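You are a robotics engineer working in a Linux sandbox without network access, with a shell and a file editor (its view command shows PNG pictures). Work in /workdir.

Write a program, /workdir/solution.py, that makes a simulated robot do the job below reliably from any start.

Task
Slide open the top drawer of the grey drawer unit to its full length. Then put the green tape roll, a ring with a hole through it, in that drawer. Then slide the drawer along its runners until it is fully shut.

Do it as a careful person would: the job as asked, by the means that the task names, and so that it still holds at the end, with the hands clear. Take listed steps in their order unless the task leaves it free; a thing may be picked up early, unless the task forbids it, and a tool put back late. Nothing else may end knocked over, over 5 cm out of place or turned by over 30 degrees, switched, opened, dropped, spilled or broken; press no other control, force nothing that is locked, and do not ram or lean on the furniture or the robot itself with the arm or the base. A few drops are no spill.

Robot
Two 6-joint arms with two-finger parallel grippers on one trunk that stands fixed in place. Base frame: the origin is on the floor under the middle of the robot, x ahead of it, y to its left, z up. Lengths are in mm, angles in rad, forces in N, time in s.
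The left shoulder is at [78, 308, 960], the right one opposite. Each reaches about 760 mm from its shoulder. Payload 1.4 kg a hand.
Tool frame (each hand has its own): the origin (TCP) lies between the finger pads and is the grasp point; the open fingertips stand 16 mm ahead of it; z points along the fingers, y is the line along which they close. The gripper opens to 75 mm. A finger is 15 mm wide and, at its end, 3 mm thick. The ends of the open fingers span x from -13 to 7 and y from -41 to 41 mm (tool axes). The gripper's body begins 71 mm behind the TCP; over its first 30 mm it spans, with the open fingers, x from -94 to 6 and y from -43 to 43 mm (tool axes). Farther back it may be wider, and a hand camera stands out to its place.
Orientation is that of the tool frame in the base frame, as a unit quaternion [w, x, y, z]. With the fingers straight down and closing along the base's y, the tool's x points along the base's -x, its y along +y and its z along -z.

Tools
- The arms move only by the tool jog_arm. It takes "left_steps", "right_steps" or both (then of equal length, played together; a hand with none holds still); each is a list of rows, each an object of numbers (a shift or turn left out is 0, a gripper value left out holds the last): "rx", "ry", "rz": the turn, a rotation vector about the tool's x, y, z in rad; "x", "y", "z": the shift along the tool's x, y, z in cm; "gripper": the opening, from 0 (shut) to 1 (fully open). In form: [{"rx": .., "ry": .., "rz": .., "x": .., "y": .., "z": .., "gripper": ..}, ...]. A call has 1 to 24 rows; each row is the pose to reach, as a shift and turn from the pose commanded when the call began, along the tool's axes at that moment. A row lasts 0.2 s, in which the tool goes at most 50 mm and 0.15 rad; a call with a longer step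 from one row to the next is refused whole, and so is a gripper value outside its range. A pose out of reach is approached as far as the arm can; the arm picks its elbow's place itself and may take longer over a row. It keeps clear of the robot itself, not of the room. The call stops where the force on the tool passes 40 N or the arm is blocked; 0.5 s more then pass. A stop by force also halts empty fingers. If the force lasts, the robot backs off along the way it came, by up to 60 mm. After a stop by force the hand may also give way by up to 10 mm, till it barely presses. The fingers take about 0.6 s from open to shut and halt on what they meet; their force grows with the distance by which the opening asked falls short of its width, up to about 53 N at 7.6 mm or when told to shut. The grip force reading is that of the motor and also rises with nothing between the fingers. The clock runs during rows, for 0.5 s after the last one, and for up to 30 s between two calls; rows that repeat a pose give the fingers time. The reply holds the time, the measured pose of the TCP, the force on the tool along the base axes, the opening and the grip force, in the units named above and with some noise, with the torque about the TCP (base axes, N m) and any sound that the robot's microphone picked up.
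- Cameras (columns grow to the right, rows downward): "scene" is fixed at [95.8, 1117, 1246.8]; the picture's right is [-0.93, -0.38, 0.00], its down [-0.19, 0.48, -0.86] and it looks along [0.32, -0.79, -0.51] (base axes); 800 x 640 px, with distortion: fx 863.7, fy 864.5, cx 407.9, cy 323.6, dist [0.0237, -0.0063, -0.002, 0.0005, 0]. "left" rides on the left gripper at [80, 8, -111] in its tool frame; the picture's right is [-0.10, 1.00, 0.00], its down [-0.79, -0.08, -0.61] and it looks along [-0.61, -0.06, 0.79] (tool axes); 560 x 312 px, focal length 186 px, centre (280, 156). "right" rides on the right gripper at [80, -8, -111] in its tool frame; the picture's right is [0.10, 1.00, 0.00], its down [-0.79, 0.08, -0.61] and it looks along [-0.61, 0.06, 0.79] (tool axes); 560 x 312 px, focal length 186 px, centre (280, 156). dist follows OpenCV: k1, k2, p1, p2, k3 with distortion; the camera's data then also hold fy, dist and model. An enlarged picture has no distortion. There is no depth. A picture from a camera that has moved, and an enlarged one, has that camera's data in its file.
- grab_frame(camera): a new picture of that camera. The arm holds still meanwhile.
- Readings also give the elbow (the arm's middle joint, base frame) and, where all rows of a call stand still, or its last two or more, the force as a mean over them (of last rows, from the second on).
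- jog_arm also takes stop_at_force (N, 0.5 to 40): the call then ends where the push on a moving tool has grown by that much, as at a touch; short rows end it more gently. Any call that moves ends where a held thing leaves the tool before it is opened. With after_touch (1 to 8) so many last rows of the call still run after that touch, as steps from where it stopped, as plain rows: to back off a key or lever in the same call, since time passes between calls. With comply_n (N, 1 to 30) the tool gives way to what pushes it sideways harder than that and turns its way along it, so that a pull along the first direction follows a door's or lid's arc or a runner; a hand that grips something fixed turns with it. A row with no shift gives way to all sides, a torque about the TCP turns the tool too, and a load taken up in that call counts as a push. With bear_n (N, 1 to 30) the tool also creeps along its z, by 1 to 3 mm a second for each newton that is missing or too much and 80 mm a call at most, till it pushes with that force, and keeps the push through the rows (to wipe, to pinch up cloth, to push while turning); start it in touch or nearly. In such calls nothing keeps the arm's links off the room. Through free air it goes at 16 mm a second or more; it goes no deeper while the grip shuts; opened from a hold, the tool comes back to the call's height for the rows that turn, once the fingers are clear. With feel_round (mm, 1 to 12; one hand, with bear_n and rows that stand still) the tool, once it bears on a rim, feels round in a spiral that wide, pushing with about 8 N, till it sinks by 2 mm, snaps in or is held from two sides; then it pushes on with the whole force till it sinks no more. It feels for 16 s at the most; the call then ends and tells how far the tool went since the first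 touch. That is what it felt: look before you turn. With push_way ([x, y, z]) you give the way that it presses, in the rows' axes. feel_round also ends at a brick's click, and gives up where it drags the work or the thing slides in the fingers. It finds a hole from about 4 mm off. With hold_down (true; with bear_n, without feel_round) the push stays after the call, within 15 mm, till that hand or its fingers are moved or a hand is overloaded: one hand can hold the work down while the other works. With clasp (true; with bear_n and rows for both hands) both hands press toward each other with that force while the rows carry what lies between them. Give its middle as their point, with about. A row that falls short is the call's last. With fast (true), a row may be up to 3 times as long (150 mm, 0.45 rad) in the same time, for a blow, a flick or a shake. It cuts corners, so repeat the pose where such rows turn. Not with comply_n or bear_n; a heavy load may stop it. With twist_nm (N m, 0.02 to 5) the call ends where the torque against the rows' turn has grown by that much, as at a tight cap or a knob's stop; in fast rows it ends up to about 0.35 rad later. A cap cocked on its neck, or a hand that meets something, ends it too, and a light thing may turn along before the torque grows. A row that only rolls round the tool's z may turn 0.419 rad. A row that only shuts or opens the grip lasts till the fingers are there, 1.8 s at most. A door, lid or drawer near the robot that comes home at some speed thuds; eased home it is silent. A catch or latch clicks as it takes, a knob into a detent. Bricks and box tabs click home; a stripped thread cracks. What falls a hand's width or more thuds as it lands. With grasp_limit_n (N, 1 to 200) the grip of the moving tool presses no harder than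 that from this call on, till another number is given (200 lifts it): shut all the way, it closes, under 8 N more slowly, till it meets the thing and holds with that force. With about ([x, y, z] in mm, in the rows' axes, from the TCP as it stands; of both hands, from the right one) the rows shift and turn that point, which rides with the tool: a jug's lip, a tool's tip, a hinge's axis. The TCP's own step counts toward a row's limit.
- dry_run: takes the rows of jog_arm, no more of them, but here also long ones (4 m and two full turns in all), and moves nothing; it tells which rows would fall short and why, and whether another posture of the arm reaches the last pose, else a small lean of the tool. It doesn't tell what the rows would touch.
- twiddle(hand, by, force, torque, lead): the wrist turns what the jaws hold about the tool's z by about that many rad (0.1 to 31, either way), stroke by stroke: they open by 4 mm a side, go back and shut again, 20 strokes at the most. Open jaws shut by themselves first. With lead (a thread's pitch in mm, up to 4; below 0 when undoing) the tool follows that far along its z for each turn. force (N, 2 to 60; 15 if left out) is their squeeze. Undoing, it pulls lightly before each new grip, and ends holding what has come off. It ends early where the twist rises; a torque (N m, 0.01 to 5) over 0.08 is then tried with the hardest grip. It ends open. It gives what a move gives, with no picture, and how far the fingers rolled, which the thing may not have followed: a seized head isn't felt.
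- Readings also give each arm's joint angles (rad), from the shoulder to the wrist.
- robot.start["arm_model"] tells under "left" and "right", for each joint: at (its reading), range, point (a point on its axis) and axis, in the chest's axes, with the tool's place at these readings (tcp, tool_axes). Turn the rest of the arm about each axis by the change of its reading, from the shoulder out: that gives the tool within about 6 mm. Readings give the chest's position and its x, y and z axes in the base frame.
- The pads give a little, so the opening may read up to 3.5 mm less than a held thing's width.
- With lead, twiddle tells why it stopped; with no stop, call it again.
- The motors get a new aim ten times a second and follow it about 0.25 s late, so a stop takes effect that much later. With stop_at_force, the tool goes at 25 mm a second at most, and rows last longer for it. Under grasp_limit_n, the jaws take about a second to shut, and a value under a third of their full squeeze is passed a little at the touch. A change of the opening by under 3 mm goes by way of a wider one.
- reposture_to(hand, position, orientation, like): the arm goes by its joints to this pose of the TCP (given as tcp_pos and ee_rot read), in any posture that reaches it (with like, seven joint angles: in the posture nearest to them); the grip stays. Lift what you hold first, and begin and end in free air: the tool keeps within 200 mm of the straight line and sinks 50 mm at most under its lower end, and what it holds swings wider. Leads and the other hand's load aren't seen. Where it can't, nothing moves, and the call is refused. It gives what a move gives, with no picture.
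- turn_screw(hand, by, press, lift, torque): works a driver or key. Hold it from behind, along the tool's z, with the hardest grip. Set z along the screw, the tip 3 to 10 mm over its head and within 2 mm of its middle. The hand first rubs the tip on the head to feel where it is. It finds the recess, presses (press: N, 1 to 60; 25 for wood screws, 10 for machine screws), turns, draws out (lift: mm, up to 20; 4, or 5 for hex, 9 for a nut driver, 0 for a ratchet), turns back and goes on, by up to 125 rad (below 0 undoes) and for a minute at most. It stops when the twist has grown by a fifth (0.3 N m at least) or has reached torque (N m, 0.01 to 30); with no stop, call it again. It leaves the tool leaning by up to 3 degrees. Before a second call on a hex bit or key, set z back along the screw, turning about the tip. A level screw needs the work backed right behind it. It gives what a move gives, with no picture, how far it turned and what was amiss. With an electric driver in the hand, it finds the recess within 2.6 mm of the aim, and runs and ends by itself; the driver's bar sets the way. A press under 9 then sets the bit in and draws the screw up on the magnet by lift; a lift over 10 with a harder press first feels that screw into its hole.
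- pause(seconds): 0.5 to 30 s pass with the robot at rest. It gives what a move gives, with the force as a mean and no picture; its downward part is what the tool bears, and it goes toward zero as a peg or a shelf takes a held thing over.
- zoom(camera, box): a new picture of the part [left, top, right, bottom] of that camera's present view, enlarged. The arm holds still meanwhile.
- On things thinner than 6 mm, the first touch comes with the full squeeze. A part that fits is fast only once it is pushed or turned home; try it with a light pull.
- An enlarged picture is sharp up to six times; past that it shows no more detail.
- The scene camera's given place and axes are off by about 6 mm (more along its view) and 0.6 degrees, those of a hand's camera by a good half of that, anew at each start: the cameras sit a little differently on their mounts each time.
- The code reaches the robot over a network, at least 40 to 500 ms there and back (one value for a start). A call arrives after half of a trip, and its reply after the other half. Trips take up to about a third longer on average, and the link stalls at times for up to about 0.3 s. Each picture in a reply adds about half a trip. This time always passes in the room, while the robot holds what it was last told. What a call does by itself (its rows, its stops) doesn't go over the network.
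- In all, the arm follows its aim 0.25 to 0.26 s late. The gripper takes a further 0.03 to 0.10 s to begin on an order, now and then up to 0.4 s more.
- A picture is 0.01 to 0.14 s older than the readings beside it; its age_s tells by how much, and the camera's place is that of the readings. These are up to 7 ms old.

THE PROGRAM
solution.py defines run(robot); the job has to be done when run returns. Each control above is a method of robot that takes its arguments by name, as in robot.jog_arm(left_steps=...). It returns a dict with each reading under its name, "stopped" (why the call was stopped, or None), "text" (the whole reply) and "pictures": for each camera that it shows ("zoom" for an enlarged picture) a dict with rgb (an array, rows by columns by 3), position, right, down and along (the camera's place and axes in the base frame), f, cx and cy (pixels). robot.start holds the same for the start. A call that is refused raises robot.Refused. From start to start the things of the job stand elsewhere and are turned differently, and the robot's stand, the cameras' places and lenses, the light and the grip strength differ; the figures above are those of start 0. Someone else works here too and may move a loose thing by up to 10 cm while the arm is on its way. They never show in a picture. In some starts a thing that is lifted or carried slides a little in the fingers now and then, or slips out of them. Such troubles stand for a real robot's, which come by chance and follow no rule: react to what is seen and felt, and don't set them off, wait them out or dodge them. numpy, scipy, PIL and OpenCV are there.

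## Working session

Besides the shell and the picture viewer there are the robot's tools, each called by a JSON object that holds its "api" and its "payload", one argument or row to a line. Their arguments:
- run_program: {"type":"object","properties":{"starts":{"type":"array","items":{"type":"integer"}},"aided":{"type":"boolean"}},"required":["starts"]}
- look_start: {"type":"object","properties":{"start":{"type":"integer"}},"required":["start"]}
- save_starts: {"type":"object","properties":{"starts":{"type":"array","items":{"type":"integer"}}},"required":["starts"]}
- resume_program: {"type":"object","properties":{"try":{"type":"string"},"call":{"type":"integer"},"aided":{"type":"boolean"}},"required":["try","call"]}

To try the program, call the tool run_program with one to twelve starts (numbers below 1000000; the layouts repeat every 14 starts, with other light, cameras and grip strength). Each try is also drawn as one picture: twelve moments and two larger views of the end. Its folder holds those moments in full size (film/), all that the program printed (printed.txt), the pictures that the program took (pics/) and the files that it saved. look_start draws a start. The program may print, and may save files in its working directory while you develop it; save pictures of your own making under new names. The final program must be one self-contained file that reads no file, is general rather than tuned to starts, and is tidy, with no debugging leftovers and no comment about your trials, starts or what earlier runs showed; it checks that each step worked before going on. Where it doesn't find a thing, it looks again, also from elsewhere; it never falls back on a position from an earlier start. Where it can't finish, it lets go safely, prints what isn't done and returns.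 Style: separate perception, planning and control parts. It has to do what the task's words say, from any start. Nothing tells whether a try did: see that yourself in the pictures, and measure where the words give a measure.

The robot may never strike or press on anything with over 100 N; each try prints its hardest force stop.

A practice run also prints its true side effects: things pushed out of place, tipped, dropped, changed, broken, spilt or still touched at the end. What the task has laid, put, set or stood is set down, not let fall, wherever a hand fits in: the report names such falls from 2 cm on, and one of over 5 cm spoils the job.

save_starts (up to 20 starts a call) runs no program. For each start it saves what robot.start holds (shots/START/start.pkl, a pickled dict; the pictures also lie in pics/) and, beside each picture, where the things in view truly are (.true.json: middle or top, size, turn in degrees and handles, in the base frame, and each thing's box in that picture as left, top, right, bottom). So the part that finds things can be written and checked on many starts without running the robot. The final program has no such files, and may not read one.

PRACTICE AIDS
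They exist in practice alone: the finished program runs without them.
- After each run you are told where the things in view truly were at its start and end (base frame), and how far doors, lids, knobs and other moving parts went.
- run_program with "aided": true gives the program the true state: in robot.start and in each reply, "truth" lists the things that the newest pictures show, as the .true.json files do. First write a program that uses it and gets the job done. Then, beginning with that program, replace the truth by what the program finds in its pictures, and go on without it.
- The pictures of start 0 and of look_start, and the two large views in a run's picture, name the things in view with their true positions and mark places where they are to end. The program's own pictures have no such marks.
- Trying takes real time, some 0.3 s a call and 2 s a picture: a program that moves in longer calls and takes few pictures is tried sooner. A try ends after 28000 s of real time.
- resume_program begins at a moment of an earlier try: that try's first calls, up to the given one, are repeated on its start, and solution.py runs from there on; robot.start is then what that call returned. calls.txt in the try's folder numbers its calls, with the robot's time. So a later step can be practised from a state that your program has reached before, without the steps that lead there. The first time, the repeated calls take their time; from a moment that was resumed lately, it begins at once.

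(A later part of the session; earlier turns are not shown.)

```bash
        self.finger_views = []
        self._read(robot.start)
        self.home = self.tool
        self.size = robot.start["pictures"][side]["rgb"].shape[1::-1]

    def _read(self, reply):
        w, x, y, z = reply[f"{self.side}_ee_rot"]
        self.tool = pose(Rotation.from_quat([x, y, z, w]).as_matrix(), reply[f"{self.side}_tcp_pos"])
        self.force = np.array(reply[f"{self.side}_contact_force"], float)
        self.width = reply[f"{self.side}_gripper_width"]

    def _steps(self, poses, width=None):
        rows = []
        for step in inverse(self.tool) @ np.reshape(poses, (-1, 4, 4)):
            values = [*step[:3, 3] / 10, *turn_vector(step[:3, :3])]
            rows.append(dict(zip(("x", "y", "z", "rx", "ry", "rz"), map(float, values))))
            if width is not None:
                rows[-1]["gripper"] = width / FULL_OPENING
        return {f"{self.side}_steps": rows}

    def follow(self, poses, width=None, **options):
        """Pass through poses, one a row. Raises Trouble where the robot stops the move."""
        for first in range(0, len(poses), 24):
            reply = self.robot.jog_arm(**self._steps(poses[first:first + 24], width), **options)
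            self._read(reply)
            if reply["stopped"]:
                raise Trouble(f"the {self.side} arm was stopped: {reply['stopped']}")

    def can_pass(self, stops):
        return "fall short" not in self.robot.dry_run(**self._steps(stops))["text"]

    def move(self, stops, step=30.0, within=6.0, width=None):
        """Go in straight lines through stops, and correct what the soft joints leave over."""
        self.follow(np.concatenate([line_of_poses(a, b, step) for a, b in zip([self.tool] + stops, stops)]), width)
        for _ in range(3):
            distance, angle = gap_between(self.tool, stops[-1])
            if distance <= within and angle <= 0.03:
                return
            if distance > 40:
                break
            self.follow(line_of_poses(self.tool, stops[-1], step))
        if gap_between(self.tool, stops[-1])[0] > within + 10:
            raise Trouble(f"the {self.side} arm did not reach its goal")

    def nudge(self, by, step=5.0):
        """Shift the command, whatever the tool makes of it."""
        self.follow(line_of_poses(self.tool, shifted(self.tool, by), step))

    def set_fingers(self, width):
        self.follow([self.tool], width)
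        return self.width

    def view(self, around=None, times=1.0):
        """A picture of the whole view, or enlarged around a pixel."""
        half = np.array(self.size) / 2
        middle = half if around is None else np.clip(around, half / times, 2 * half - half / times)
        box = [int(round(v)) for v in (*middle - half / times, *middle + half / times)]
        picture = self.robot.zoom(camera=self.side, box=box)["pictures"]["zoom"]
        if around is None and self.width > FULL_OPENING - 1 and len(self.finger_views) < 4:
            self.finger_views.append(View(picture, self.tool))
            self.mount_error = mount_error(self.finger_views)
        return View(picture, self.tool, self.mount_error, self.width)


E
cat > e_job.py <<'E'
# ======================================================================================
# The job
# ======================================================================================

class Job:
    """The steps of the job. Poses here are in the unit frame."""

    def __init__(self, robot):
        self.robot = robot
        self.survey = Survey()
        self.arms = {side: Arm(robot, side) for side in ("left", "right")}
        chest = np.array(robot.start["chest position"])
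        self.planners = {side: Planner(side, ArmModel(robot.start["arm_model"][side], chest), self.survey)
                         for side in self.arms}
        self.side, self.parked = None, set()
        self.opening, self.opening_doubt = 0.0, 0.1
        self.tray = TrayMap()
        self.wide_view = None
        self.held = None

    # ---- The working arm ----

    @property
    def arm(self):
        return self.arms[self.side]

    @property
    def planner(self):
        return self.planners[self.side]

    @property
    def tool(self):
        return self.survey.in_unit(self.side, self.arm.tool)

    def move(self, *stops, **options):
        self.arm.move([self.survey.as_read(self.side, stop) for stop in stops], **options)

    def travel(self, goal, width=None):
        """Go to a pose by a way that keeps clear of the unit and of the robot itself."""
        for stops in self.planner.ways(self.tool, goal, self.opening, max(width or 0, self.arm.width)):
            if self.arm.can_pass(self.survey.as_read(self.side, np.array(stops))):
                return self.move(*stops, width=width)
        raise Trouble(f"no clear way for the {self.side} arm")

    def park(self, side):
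        """Fold an arm up over the platform, toward where it pointed at first."""
        arm, base = self.arms[side], self.planners[side].model.base
        if side == self.side:
            self.travel(self.survey.in_unit(side, arm.home))
        facing = azimuth_of(arm.home[:3, 3] - base)
        lifted = shifted(arm.tool, Z * max(0.0, 900 - arm.tool[2, 3]))
        arm.move([lifted, pose(leaning(facing, 0.0), base + 200 * heading(facing) + 40 * Z)], 45.0, 30.0)
        self.parked.add(side)

    def use(self, side):
        for other in set(self.arms) - {side} - self.parked:
            self.park(other)
        self.side = side
        if side in self.parked:
            self.arm.move([shifted(self.arm.home, Z * 100), self.arm.home], within=30.0)
            self.parked.remove(side)

    def plan_with_either(self, plan):
        """Make a plan with the working arm or else the other one, and take that arm."""
        for side in sorted(self.arms, key=lambda side: side != self.side):
            result = plan(self.planners[side])
            if result is not None:
                self.use(side)
                return result
        return None

    # ---- Looking ----

    def look(self):
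        """Take a picture and fit the unit to it. Tells whether the fit is good."""
        self.wide_view = view = self.arm.view()
        doubts = (0.03, 8.0) if self.side in self.survey.errors else (0.06, 22.0)
        fit = fit_unit(view, UnitFit(self.tool, self.opening), *doubts, self.opening_doubt)
        if fit is None or fit.score < 35 or fit.share < 0.5:
            return False
        self.survey.add(self.side, view.tool, fit.tool)
        self.opening = fit.opening
        return True

    def look_from(self, goal, width=None):
        """Go to a pose and look; if the unit is not made out, again from close by."""
        for aside in ((0, 0, 0), (0, 0, 25), (15, 20, 45), (15, -20, 45)):
            self.travel(shifted(goal, aside), width)
            if self.look():
                return
        raise Trouble("the drawer unit was not made out")

    def find_unit(self):
        for swing, lean in ((0.0, 0.0), (0.0, 0.3), (0.6, 0.2), (-0.6, 0.2), (0.0, -0.25)):
            sightings = []
            for side, arm in self.arms.items():
                if swing or lean:
                    arm.move([pose(leaning(swing, lean), arm.home[:3, 3] + 30 * Z)], within=40.0)
                view = arm.view()
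                sightings.append((search_unit(view) or UnitFit(view.tool, 0.0), side, view.tool))
            fit, side, reading = max(sightings, key=lambda entry: entry[0].score * entry[0].share)
            if fit.score > 45 and fit.share > 0.6:
                self.survey.add(side, reading, fit.tool)
                self.survey.errors.clear()
                return
        raise Trouble("the drawer unit was not found")

    def survey_drawer(self, places=(0.45,)):
        """Look down on the open drawer with the picture's long side along it."""
        side = np.sign(self.planner.base()[1])
        for share in places:
            options = [pose(leaning(-np.pi / 2 * s, 0.0), (x, y * s, z))
                       for z in (750, 720, 690) for s in (side, -side) for y in (50, 20, 80)
                       for x in share * TRAY_FRONT + share * self.opening + np.array([0, -30, 30, -60, 60])]
            good = self.planner.margins(options, self.opening, 0.0) > 10
            if not good.any():
                raise Trouble("no place to look into the drawer from")
            self.look_from(options[good.argmax()], 0.0)
            if self.opening > TRAVEL - 10 and not self.tape_in_drawer():
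                self.tray.add(self.wide_view, self.tool @ self.wide_view.mount)
        self.opening_doubt = 2.0

    def tape_in_view(self, view):
        return find_tape(view, self.tool @ view.mount, self.opening)

    def tape_in_drawer(self):
        tape = self.tape_in_view(self.wide_view)
        return tape is not None and tape.centre[2] < TRAY_RIM

    def locate_tape(self):
        """Find the roll: from here, by the scene camera, then from over the top and the tray."""
        tape = self.tape_in_view(self.arm.view())
        if tape is None:
            rows, columns = self.robot.start["pictures"]["scene"]["rgb"].shape[:2]
            view = View(self.robot.zoom(camera="scene", box=[0, 0, columns, rows])["pictures"]["zoom"])
            tape = find_tape(view, inverse(self.survey.unit) @ view.camera, self.opening)
        for target in ((-150, 0, TOP), (100, 0, TRAY_FLOOR), (-250, 0, TOP), (280, 0, TRAY_FLOOR)):
            if tape is not None:
                break
            facing = self.planner.facing(target)
            goal = self.planner.view_of(np.array(target), self.opening, 370.0, facing + np.array([0, 0.5, -0.5]))
            if goal is not None:
                self.travel(goal, FULL_OPENING)
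                self.look()
                tape = self.tape_in_view(self.wide_view)
        if tape is None:
            raise Trouble("the green tape roll was not found")
        return tape

    def close_view(self, point):
        """An enlarged picture around a point given in the tool frame."""
        return self.arm.view(self.wide_view.project(self.wide_view.mount, point), 2.0)

    def sight_tape(self, expected):
        """The roll seen from close by. Raises Trouble if it is not about where expected."""
        tape = self.tape_in_view(self.close_view(apply(inverse(self.tool), expected.centre)))
        if tape is None or np.linalg.norm(tape.centre - expected.centre) > 30:
            raise Trouble("the roll is not where it was seen")
        return tape

    # ---- Sliding the drawer ----

    def take_hold(self, hold, x):
        """Grip the drawer at a place along a hold. x counts from the panel if it is the handle's."""
        def goal():
            return hold.at(self.opening if x is None else x)

        if self.side not in self.survey.errors or x is None:
            self.look_from(backed(goal(), 130), FULL_OPENING)
        self.look_from(backed(goal(), 55), hold.width)
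        self.move(backed(goal(), 28), step=12.0, within=2.5)
        self.move(goal(), step=8.0, within=3.0)
        if not 7 < self.arm.set_fingers(0.0) < 18:
            self.let_go(hold)
            raise Trouble("the grip on the drawer missed")

    def let_go(self, hold):
        self.arm.set_fingers(hold.width)
        self.move(backed(self.tool, 55), step=15.0)

    def slide(self, distance, step):
        """Shift the hand that holds the drawer along the runners. Gives how far it went."""
        way, before = self.survey.unit[:3, 0], self.arm.tool[:3, 3]
        try:
            self.arm.nudge(way * distance, step)
        finally:
            went = (self.arm.tool[:3, 3] - before) @ way
            self.opening = float(np.clip(self.opening + went, 0, TRAVEL))
            self.opening_doubt = 8.0
        if self.arm.width < 5:
            raise Trouble("the drawer slipped from the fingers")
        return went

    def slide_home(self, sense, firm=22.0):
        """Ease the drawer against an end of its travel, then take the strain off."""
        lag = 0.0
        for _ in range(16):
            lag += 4.0 - sense * self.slide(4.0 * sense, 2.0)
            if -sense * self.arm.force @ self.survey.unit[:3, 0] > firm:
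                break
        self.arm.nudge(-sense * 0.7 * max(lag, 0) * self.survey.unit[:3, 0])

    def stroke(self, sense):
        """One stroke out (sense 1) or in (-1). Tells whether it went to the end of the travel."""
        end = TRAVEL if sense > 0 else 0.0
        handles = {side: planner.handle_hold() for side, planner in self.planners.items()}
        side = max(handles, key=lambda side: handles[side].high + 60 * (side == self.side) if handles[side] else -1)
        hold = handles[side]
        if hold is None:
            raise Trouble("the handle is out of reach")
        if self.opening < hold.high - 40 * (sense > 0):
            self.use(side)
            start, room = None, hold.high - self.opening if sense > 0 else np.inf
        else:
            to_handle = self.opening - hold.high + 25
            hold = self.plan_with_either(self.long_wall_hold)
            if hold is None:
                raise Trouble("the drawer's walls are out of reach")
            start = hold.low if sense > 0 else min(hold.high, TRAY_FRONT + self.opening - 30)
            room = hold.high - hold.low if sense > 0 else min(start - hold.low, max(to_handle, 30))
        self.take_hold(hold, start)
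        try:
            to_end = abs(end - self.opening) + 12 < room
            if self.opening < 15 and sense > 0:
                room -= self.slide(40.0, 2.0)
            distance = abs(end - self.opening) - 18 if to_end else min(room, abs(end - self.opening) - 30)
            if distance > 0:
                self.slide(sense * distance, 10.0)
            if to_end:
                self.slide_home(sense)
        finally:
            self.let_go(hold)
        return to_end

    @staticmethod
    def long_wall_hold(planner):
        hold = planner.wall_hold()
        return hold if hold and hold.high - hold.low >= 60 else None

    def open_drawer(self):
        while not self.stroke(1):
            pass
        self.survey_drawer((0.5, 0.22))
        if self.opening < TRAVEL - 8:
            raise Trouble(f"the drawer is only {self.opening:.0f} mm open")
        self.opening, self.opening_doubt = TRAVEL, 1.0

    def shut_drawer(self):
        while not self.stroke(-1):
            pass
        self.opening_doubt = 5.0
        self.look_from(self.tool)
        if self.opening > 2.5:
            raise Trouble(f"the drawer is still {self.opening:.0f} mm open")

    # ---- Moving the roll ----

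    def drag_nearer(self, tape):
        """Draw a roll that lies too far for a grasp closer, with the fingertips in its hole."""
        hook = self.plan_with_either(lambda planner: planner.hook(tape.centre))
        if hook is None:
            raise Trouble("the roll is out of reach")
        self.travel(backed(hook, 60), 0.0)
        self.look()
        for distance in (25.0, 6.0):
            tape = self.sight_tape(tape)
            hook = self.planner.hook(tape.centre)
            if hook is None:
                raise Trouble("the roll is out of reach")
            self.move(shifted(backed(hook, distance - 6), Z * 4), step=10.0, within=2.5)
        spot = self.planner.nearer_spot(tape.centre)
        if spot is None:
            raise Trouble("no spot on the unit is in easy reach")
        here = self.arm.tool
        way = line_of_poses(here, shifted(here, self.survey.unit[:3, :3] @ (spot - tape.centre)), 5.0)[:18]
        try:
            self.arm.follow(np.concatenate([[here] * 6, way]), bear_n=4.0, push_way=list(-here[2, :3]))
        finally:
            self.move(shifted(self.tool, Z * 25), backed(shifted(self.tool, Z * 25), 40), step=10.0)

    def pick(self, tape):
        """Grasp the roll and lift it a little. Tells whether it was near enough for that."""
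        tray = self.tray if tape.centre[2] < TRAY_RIM else None
        grasp = self.plan_with_either(lambda planner: planner.grasp(tape.centre, tray=tray))
        if grasp is None:
            return False
        self.travel(backed(grasp, 70), FULL_OPENING)
        self.look()
        axes, offset = grasp[:3, :3], grasp[:3, 3] - tape.centre
        try:
            for distance in (28.0, 0.0):
                tape = self.sight_tape(tape)
                grasp = pose(axes, tape.centre + offset)
                if not self.planner.free(grasp, TRAVEL, stretch=Planner.FULL_STRETCH)[0]:
                    raise Trouble("the roll has to be grasped another way")
                self.move(backed(grasp, distance), step=8.0, within=2.0)
            held = self.sight_tape(tape).seen_from(inverse(self.tool))
            if np.linalg.norm(held.centre - apply(inverse(grasp), tape.centre)) > 9:
                raise Trouble("the roll is not well between the fingers")
            if self.arm.set_fingers(0.0) < 2 * TAPE_RADIUS - 9:
                raise Trouble("the grasp on the roll missed")
        except Trouble:
            self.release()
            raise
        self.held = Tape(held.centre * (1, 0, 1), held.axis)
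        self.carry(shifted(self.tool, Z * 16), step=5.0)
        return True

    def carry(self, *stops, **options):
        """Move with the roll, and see how it sits in the fingers then."""
        try:
            self.move(*stops, **options)
        finally:
            if self.arm.width < TAPE_RADIUS:
                self.held = None
        if self.held is None:
            raise Trouble("the roll slipped from the fingers")
        self.held = find_held_tape(self.close_view(self.held.centre), self.held) or self.held

    def release(self):
        self.arm.set_fingers(FULL_OPENING)
        self.held = None
        above = shifted(self.tool, Z * 25)
        self.move(above, backed(above, 45), step=10.0)

    def lower_onto(self, floor):
        tape = self.held.seen_from(self.tool)
        self.move(shifted(self.tool, Z * (floor - 2 + tape.half_height() - tape.centre[2])), step=5.0)
        self.release()

    def lay_in_drawer(self):
        rest = self.planner.set_down(self.tool[:3, :3], self.held, self.tray)
        if rest is None:
            raise Trouble("no free place in the drawer is in reach")
        here = self.tool
        over = shifted(rest, Z * (max(here[2, 3], rest[2, 3] + 80) - rest[2, 3]))
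        self.carry(pose(here[:3, :3], (*here[:2, 3], over[2, 3])), over, shifted(rest, Z * 25), step=18.0)
        self.look()
        self.move(shifted(rest, Z * 15), step=8.0, within=4.0)
        self.lower_onto(TRAY_FLOOR)

    def stow_tape(self):
        for _ in range(4):
            if self.held is not None:
                break
            tape = self.locate_tape()
            if not self.pick(tape):
                if tape.centre[2] < TRAY_RIM:
                    return
                self.drag_nearer(tape)
        if self.held is None:
            raise Trouble("the roll stays out of reach")
        self.lay_in_drawer()
        if self.locate_tape().centre[2] > TRAY_RIM:
            raise Trouble("the roll is not in the drawer")

    # ---- All steps ----

    def clear_hand(self):
        if self.held is not None:
            self.lower_onto(TOP if self.held.seen_from(self.tool).centre[0] < FRONT else TRAY_FLOOR)
        if self.side is not None:
            self.travel(self.survey.in_unit(self.side, self.arm.home), FULL_OPENING)

    def attempt(self, step, tries):
        for _ in range(tries):
            try:
                step()
                return True
            except (Trouble, self.robot.Refused) as trouble:
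                print(f"  {trouble}")
        return False

    def run(self):
        steps = [("find the drawer unit", self.find_unit, 1),
                 ("open the top drawer fully", self.open_drawer, 4),
                 ("put the green tape roll in the drawer", self.stow_tape, 8),
                 ("shut the drawer", self.shut_drawer, 4)]
        while steps and self.attempt(*steps[0][1:]):
            print(f"Done: {steps.pop(0)[0]}")
        self.attempt(self.clear_hand, 2)
        for name, _, _ in steps:
            print(f"Not done: {name}")


def run(robot):
    Job(robot).run()
E
cd ../dev; cat > trace.py <<'E'


# ---- development trace ----
import pickle as _pk, time as _tm
np.set_printoptions(precision=1, suppress=True, linewidth=170)
_LOG=open('trace.txt','w'); _REC=[]; _JOB=[]
def _log(*a): print(*a,file=_LOG,flush=True)
def _truth(r):
    t=r.get('truth') or []; t=t['things'] if isinstance(t,dict) else t
    return {x['name']+('' if x['name']!='insulating tape' else str(x['centre'])):x for x in t}
class _Spy:
    def __init__(s,robot): s._r=robot; s.start=robot.start; s.Refused=robot.Refused; s.n=0; s.truth=None
    def __getattr__(s,name):
        def call(**k):
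            s.n+=1; r=getattr(s._r,name)(**k)
            if name=='jog_arm':
                side='left' if 'left_steps' in k else 'right'; rows=k[side+'_steps']; l=rows[-1]
                ex=[x for x in r['text'].split('\n') if not x.startswith(('left_','right_','t:','chest')) and 'joints allow' not in x]
                U=_JOB[0].survey.unit
                _log(s.n,'t%.0f'%r['t'],side[0],len(rows),'d',np.array([l['x'],l['y'],l['z']])*10,'->',apply(inverse(U),r[side+'_tcp_pos']),'F',U[:3,:3].T@r[side+'_contact_force'],'w',r[side+'_gripper_width'],r['stopped'] or '',ex or '')
            elif name=='dry_run':
                if 'short' in r['text']: _log(s.n,'dry',r['text'])
            else: s.truth=_truth(r)
            return r
        return call
def _wrap(name,show):
    f=globals()[name]
    def g(*a,**k):
        r=f(*a,**k); show(r,*a,**k); return r
    globals()[name]=g
def _pack(v): return dict(png=cv2.imencode('.png',v.rgb)[1],**{k:x for k,x in vars(v).items() if k not in('rgb','shade','hidden')},hid=cv2.imencode('.png',v.hidden)[1])
def _fit(r,v,guess,*d):
    j=_JOB[0]
    if j.side is None: return
    now=j.robot.truth.get('top drawer unit drawer',{}).get('now')
    _REC.append(dict(n=j.robot.n,kind='unit',view=_pack(v),guess=vars(guess),doubt=d,fit=r and vars(r)))
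    c=r.change_from(guess) if r else np.zeros(7)
    _log(j.robot.n,'  FIT',r and 'score %.0f share %.2f open %.1f'%(r.score,r.share,r.opening),'true',now,'chg',np.degrees(c[:3]),c[3:],'yaw %.1f'%np.degrees(azimuth_of(j.survey.unit[:,0])),'mount',j.arm.mount_error)
def _tape(r,v,cam,*a):
    j=_JOB[0]; _REC.append(dict(n=j.robot.n,kind='tape',view=_pack(v),cam=cam,args=a,fit=r and vars(r)))
    tr=[(apply(inverse(j.survey.unit),x['centre']),x['tilt']) for k,x in j.robot.truth.items() if k.startswith('insul')]
    _log(j.robot.n,'  TAPE',r and (r.centre,r.axis.round(2).tolist()),'true',*tr)
def _held(r,v,guess):
    j=_JOB[0]; _REC.append(dict(n=j.robot.n,kind='held',view=_pack(v),guess=vars(guess),fit=r and vars(r)))
    _log(j.robot.n,'  HELD',r and (r.centre,r.axis.round(2).tolist()),'guess',guess.centre,guess.axis.round(2).tolist())
_wrap('fit_unit',_fit); _wrap('find_tape',_tape); _wrap('find_held_tape',_held)
def _note(cls,name):
    f=getattr(cls,name)
    def g(s,*a,**k):
        _log('>>',name,*[x for x in a if np.isscalar(x)])
        try: r=f(s,*a,**k)
        except Trouble as e: _log('!!',name,e); raise
        if isinstance(r,Hold): _log('   ',s.side,r.low,r.high,r.origin[:3,3],r.origin[:3,2].round(2).tolist())
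        if isinstance(r,np.ndarray) and r.ndim==2: _log('   ',s.side,r[:3,3],'lean %.0f az %.0f'%(np.degrees(np.arccos(min(1,-r[2,2]))),np.degrees(azimuth_of(-r[:,0]))))
        return r
    setattr(cls,name,g)
for _n in('stroke','take_hold','slide_home','survey_drawer','locate_tape','drag_nearer','pick','lay_in_drawer','lower_onto','clear_hand'): _note(Job,_n)
for _n in('handle_hold','wall_hold','grasp','hook','set_down'): _note(Planner,_n)
def run(robot):
    j=Job(_Spy(robot)); _JOB.append(j)
    try: j.run()
    finally:
        _pk.dump(dict(rec=_REC,tray=vars(j.tray),unit=j.survey.unit),open('rec.pkl','wb')); _log('cpu',_tm.process_time())
E
cat > build.sh <<'E'
cd /workdir; cat src/[a-e]_*.py > solution.py; [ "$1" = clean ] || cat dev/trace.py >> solution.py; python3 -m py_compile solution.py && rm -rf __pycache__
E
cat > t3.py <<'E'
from dv import *
for i in range(14):
    d,T=load(i); U=unitframe(T); sv=Survey(); sv.unit=U
    c=apply(inverse(U),T['insulating tape']['centre'])
    res=[]
    for cam in('scene','left','right'):
        p=dict(d['pictures'][cam])
        v=View(p) if cam=='scene' else View(p,toolof(d,cam),width=75)
        t=find_tape(v,inverse(U)@v.camera,0); res.append(t and (t.centre-c).round().tolist())
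    print(i,'tape',c,res)
    for s in('left','right'):
        P=Planner(s,ArmModel(d['arm_model'][s],np.array(d['chest position'])),sv)
        h,w,g,k=P.handle_hold(),P.wall_hold(),P.grasp(c),P.hook(c)
        ln=lambda p:None if p is None else int(round(np.degrees(np.arccos(min(1,-p[2,2])))))
        print('    ',s,'handle',h and (int(h.high),ln(h.origin)),'wall',w and (int(w.low),int(w.high),int(w.origin[1,3]),int(w.origin[0,0])),'grasp',ln(g),'hook',ln(k),P.nearer_spot(c) if g is None and k is not None else '')
E
python3 t3.py
```

```text
0 tape [-215.7 -171.8  609. ] [[3.0, 11.0, -21.0], None, [-25.0, -18.0, -9.0]]
     left handle (325, 20) wall (70, 240, -172, 1) grasp 0 hook 30 
     right handle None wall (255, 355, 172, 1) grasp None hook None 
1 tape [-234.1  -29.   609. ] [[2.0, 17.0, -4.0], [-12.0, 15.0, -24.0], None]
     left handle (325, 20) wall (70, 240, -172, 1) grasp 27 hook 30 
     right handle None wall (260, 355, 172, 1) grasp None hook None 
2 tape [-367.  -87.  609.] [[-17.0, 3.0, -22.0], None, [-39.0, -2.0, -7.0]]
     left handle (275, 20) wall (70, 190, -172, 1) grasp 40 hook 30 
     right handle None wall (210, 355, 172, 1) grasp None hook None 
3 tape [-121.6  -90.5  609. ] [[-0.0, 14.0, -7.0], [16.0, -0.0, -14.0], [-41.0, -35.0, 9.0]]
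     left handle (290, 20) wall (35, 345, 172, -1) grasp 0 hook 30 
     right handle None wall (255, 355, 172, 1) grasp None hook None 
4 tape [-241.8 -140.   609. ] [[-12.0, 13.0, -15.0], None, None]
     left handle (330, 20) wall (70, 240, -172, 1) grasp 18 hook 30 
     right handle None wall (260, 355, 172, 1) grasp None hook None 
5 tape [-240.4 -101.8  609. ] [[-6.0, 1.0, -2.0], None, [-49.0, -48.0, -3.0]]
     left handle (330, 20) wall (70, 240, -172, 1) grasp 20 hook 30 
     right handle None wall (260, 355, 172, 1) grasp None hook None 
6 tape [-242.5   81.3  609. ] [[7.0, 5.0, -12.0], [-29.0, -2.0, -0.0], [71.0, -37.0, 1.0]]
     left handle (290, 20) wall (35, 345, 172, -1) grasp 38 hook 30 
     right handle None wall (255, 355, 172, 1) grasp None hook None 
7 tape [-183.   26.  609.] [[-9.0, 26.0, -7.0], None, None]
     left handle None wall (70, 350, -172, 1) grasp None hook None 
     right handle (205, 25) wall (70, 350, 172, 1) grasp None hook 45 [-112.   45.  609.]
8 tape [-229.8 -153.4  609. ] [[3.0, -8.0, -17.0], [-8.0, -14.0, -14.0], [-31.0, -11.0, -15.0]]
     left handle (330, 20) wall (70, 240, -172, 1) grasp 15 hook 30 
     right handle None wall (260, 355, 172, 1) grasp None hook None 
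9 tape [-128.  -57.  609.] [[-4.0, 6.0, -6.0], None, [-2.0, -5.0, -3.0]]
     left handle None wall (130, 355, -172, 1) grasp None hook None 
     right handle (235, 30) wall (75, 355, 172, 1) grasp None hook 48 [-92. 115. 609.]
10 tape [-239.    22.6  609. ] [[-3.0, 14.0, -0.0], [-4.0, 14.0, -22.0], [-14.0, 7.0, -8.0]]
     left handle (330, 20) wall (70, 240, -172, 1) grasp 35 hook 30 
     right handle None wall (260, 355, 172, 1) grasp None hook None 
11 tape [-239.7   68.6  609. ] [[3.0, -9.0, -5.0], [-42.0, -5.0, -5.0], None]
     left handle (325, 20) wall (70, 240, -172, 1) grasp 43 hook 30 
     right handle None wall (260, 355, 172, 1) grasp None hook None 
12 tape [-134.  -24.  609.] [[2.0, 11.0, -1.0], [65.0, -16.0, 1.0], None]
     left handle None wall (130, 355, -172, 1) grasp None hook None 
     right handle (235, 30) wall (75, 355, 172, 1) grasp None hook 45 [-92. 115. 609.]
13 tape [-250.3   12.7  609. ] [[-8.0, -5.0, -2.0], None, None]
     left handle (325, 20) wall (70, 240, -172, 1) grasp 38 hook 30 
     right handle None wall (260, 355, 172, 1) grasp None hook None 
```

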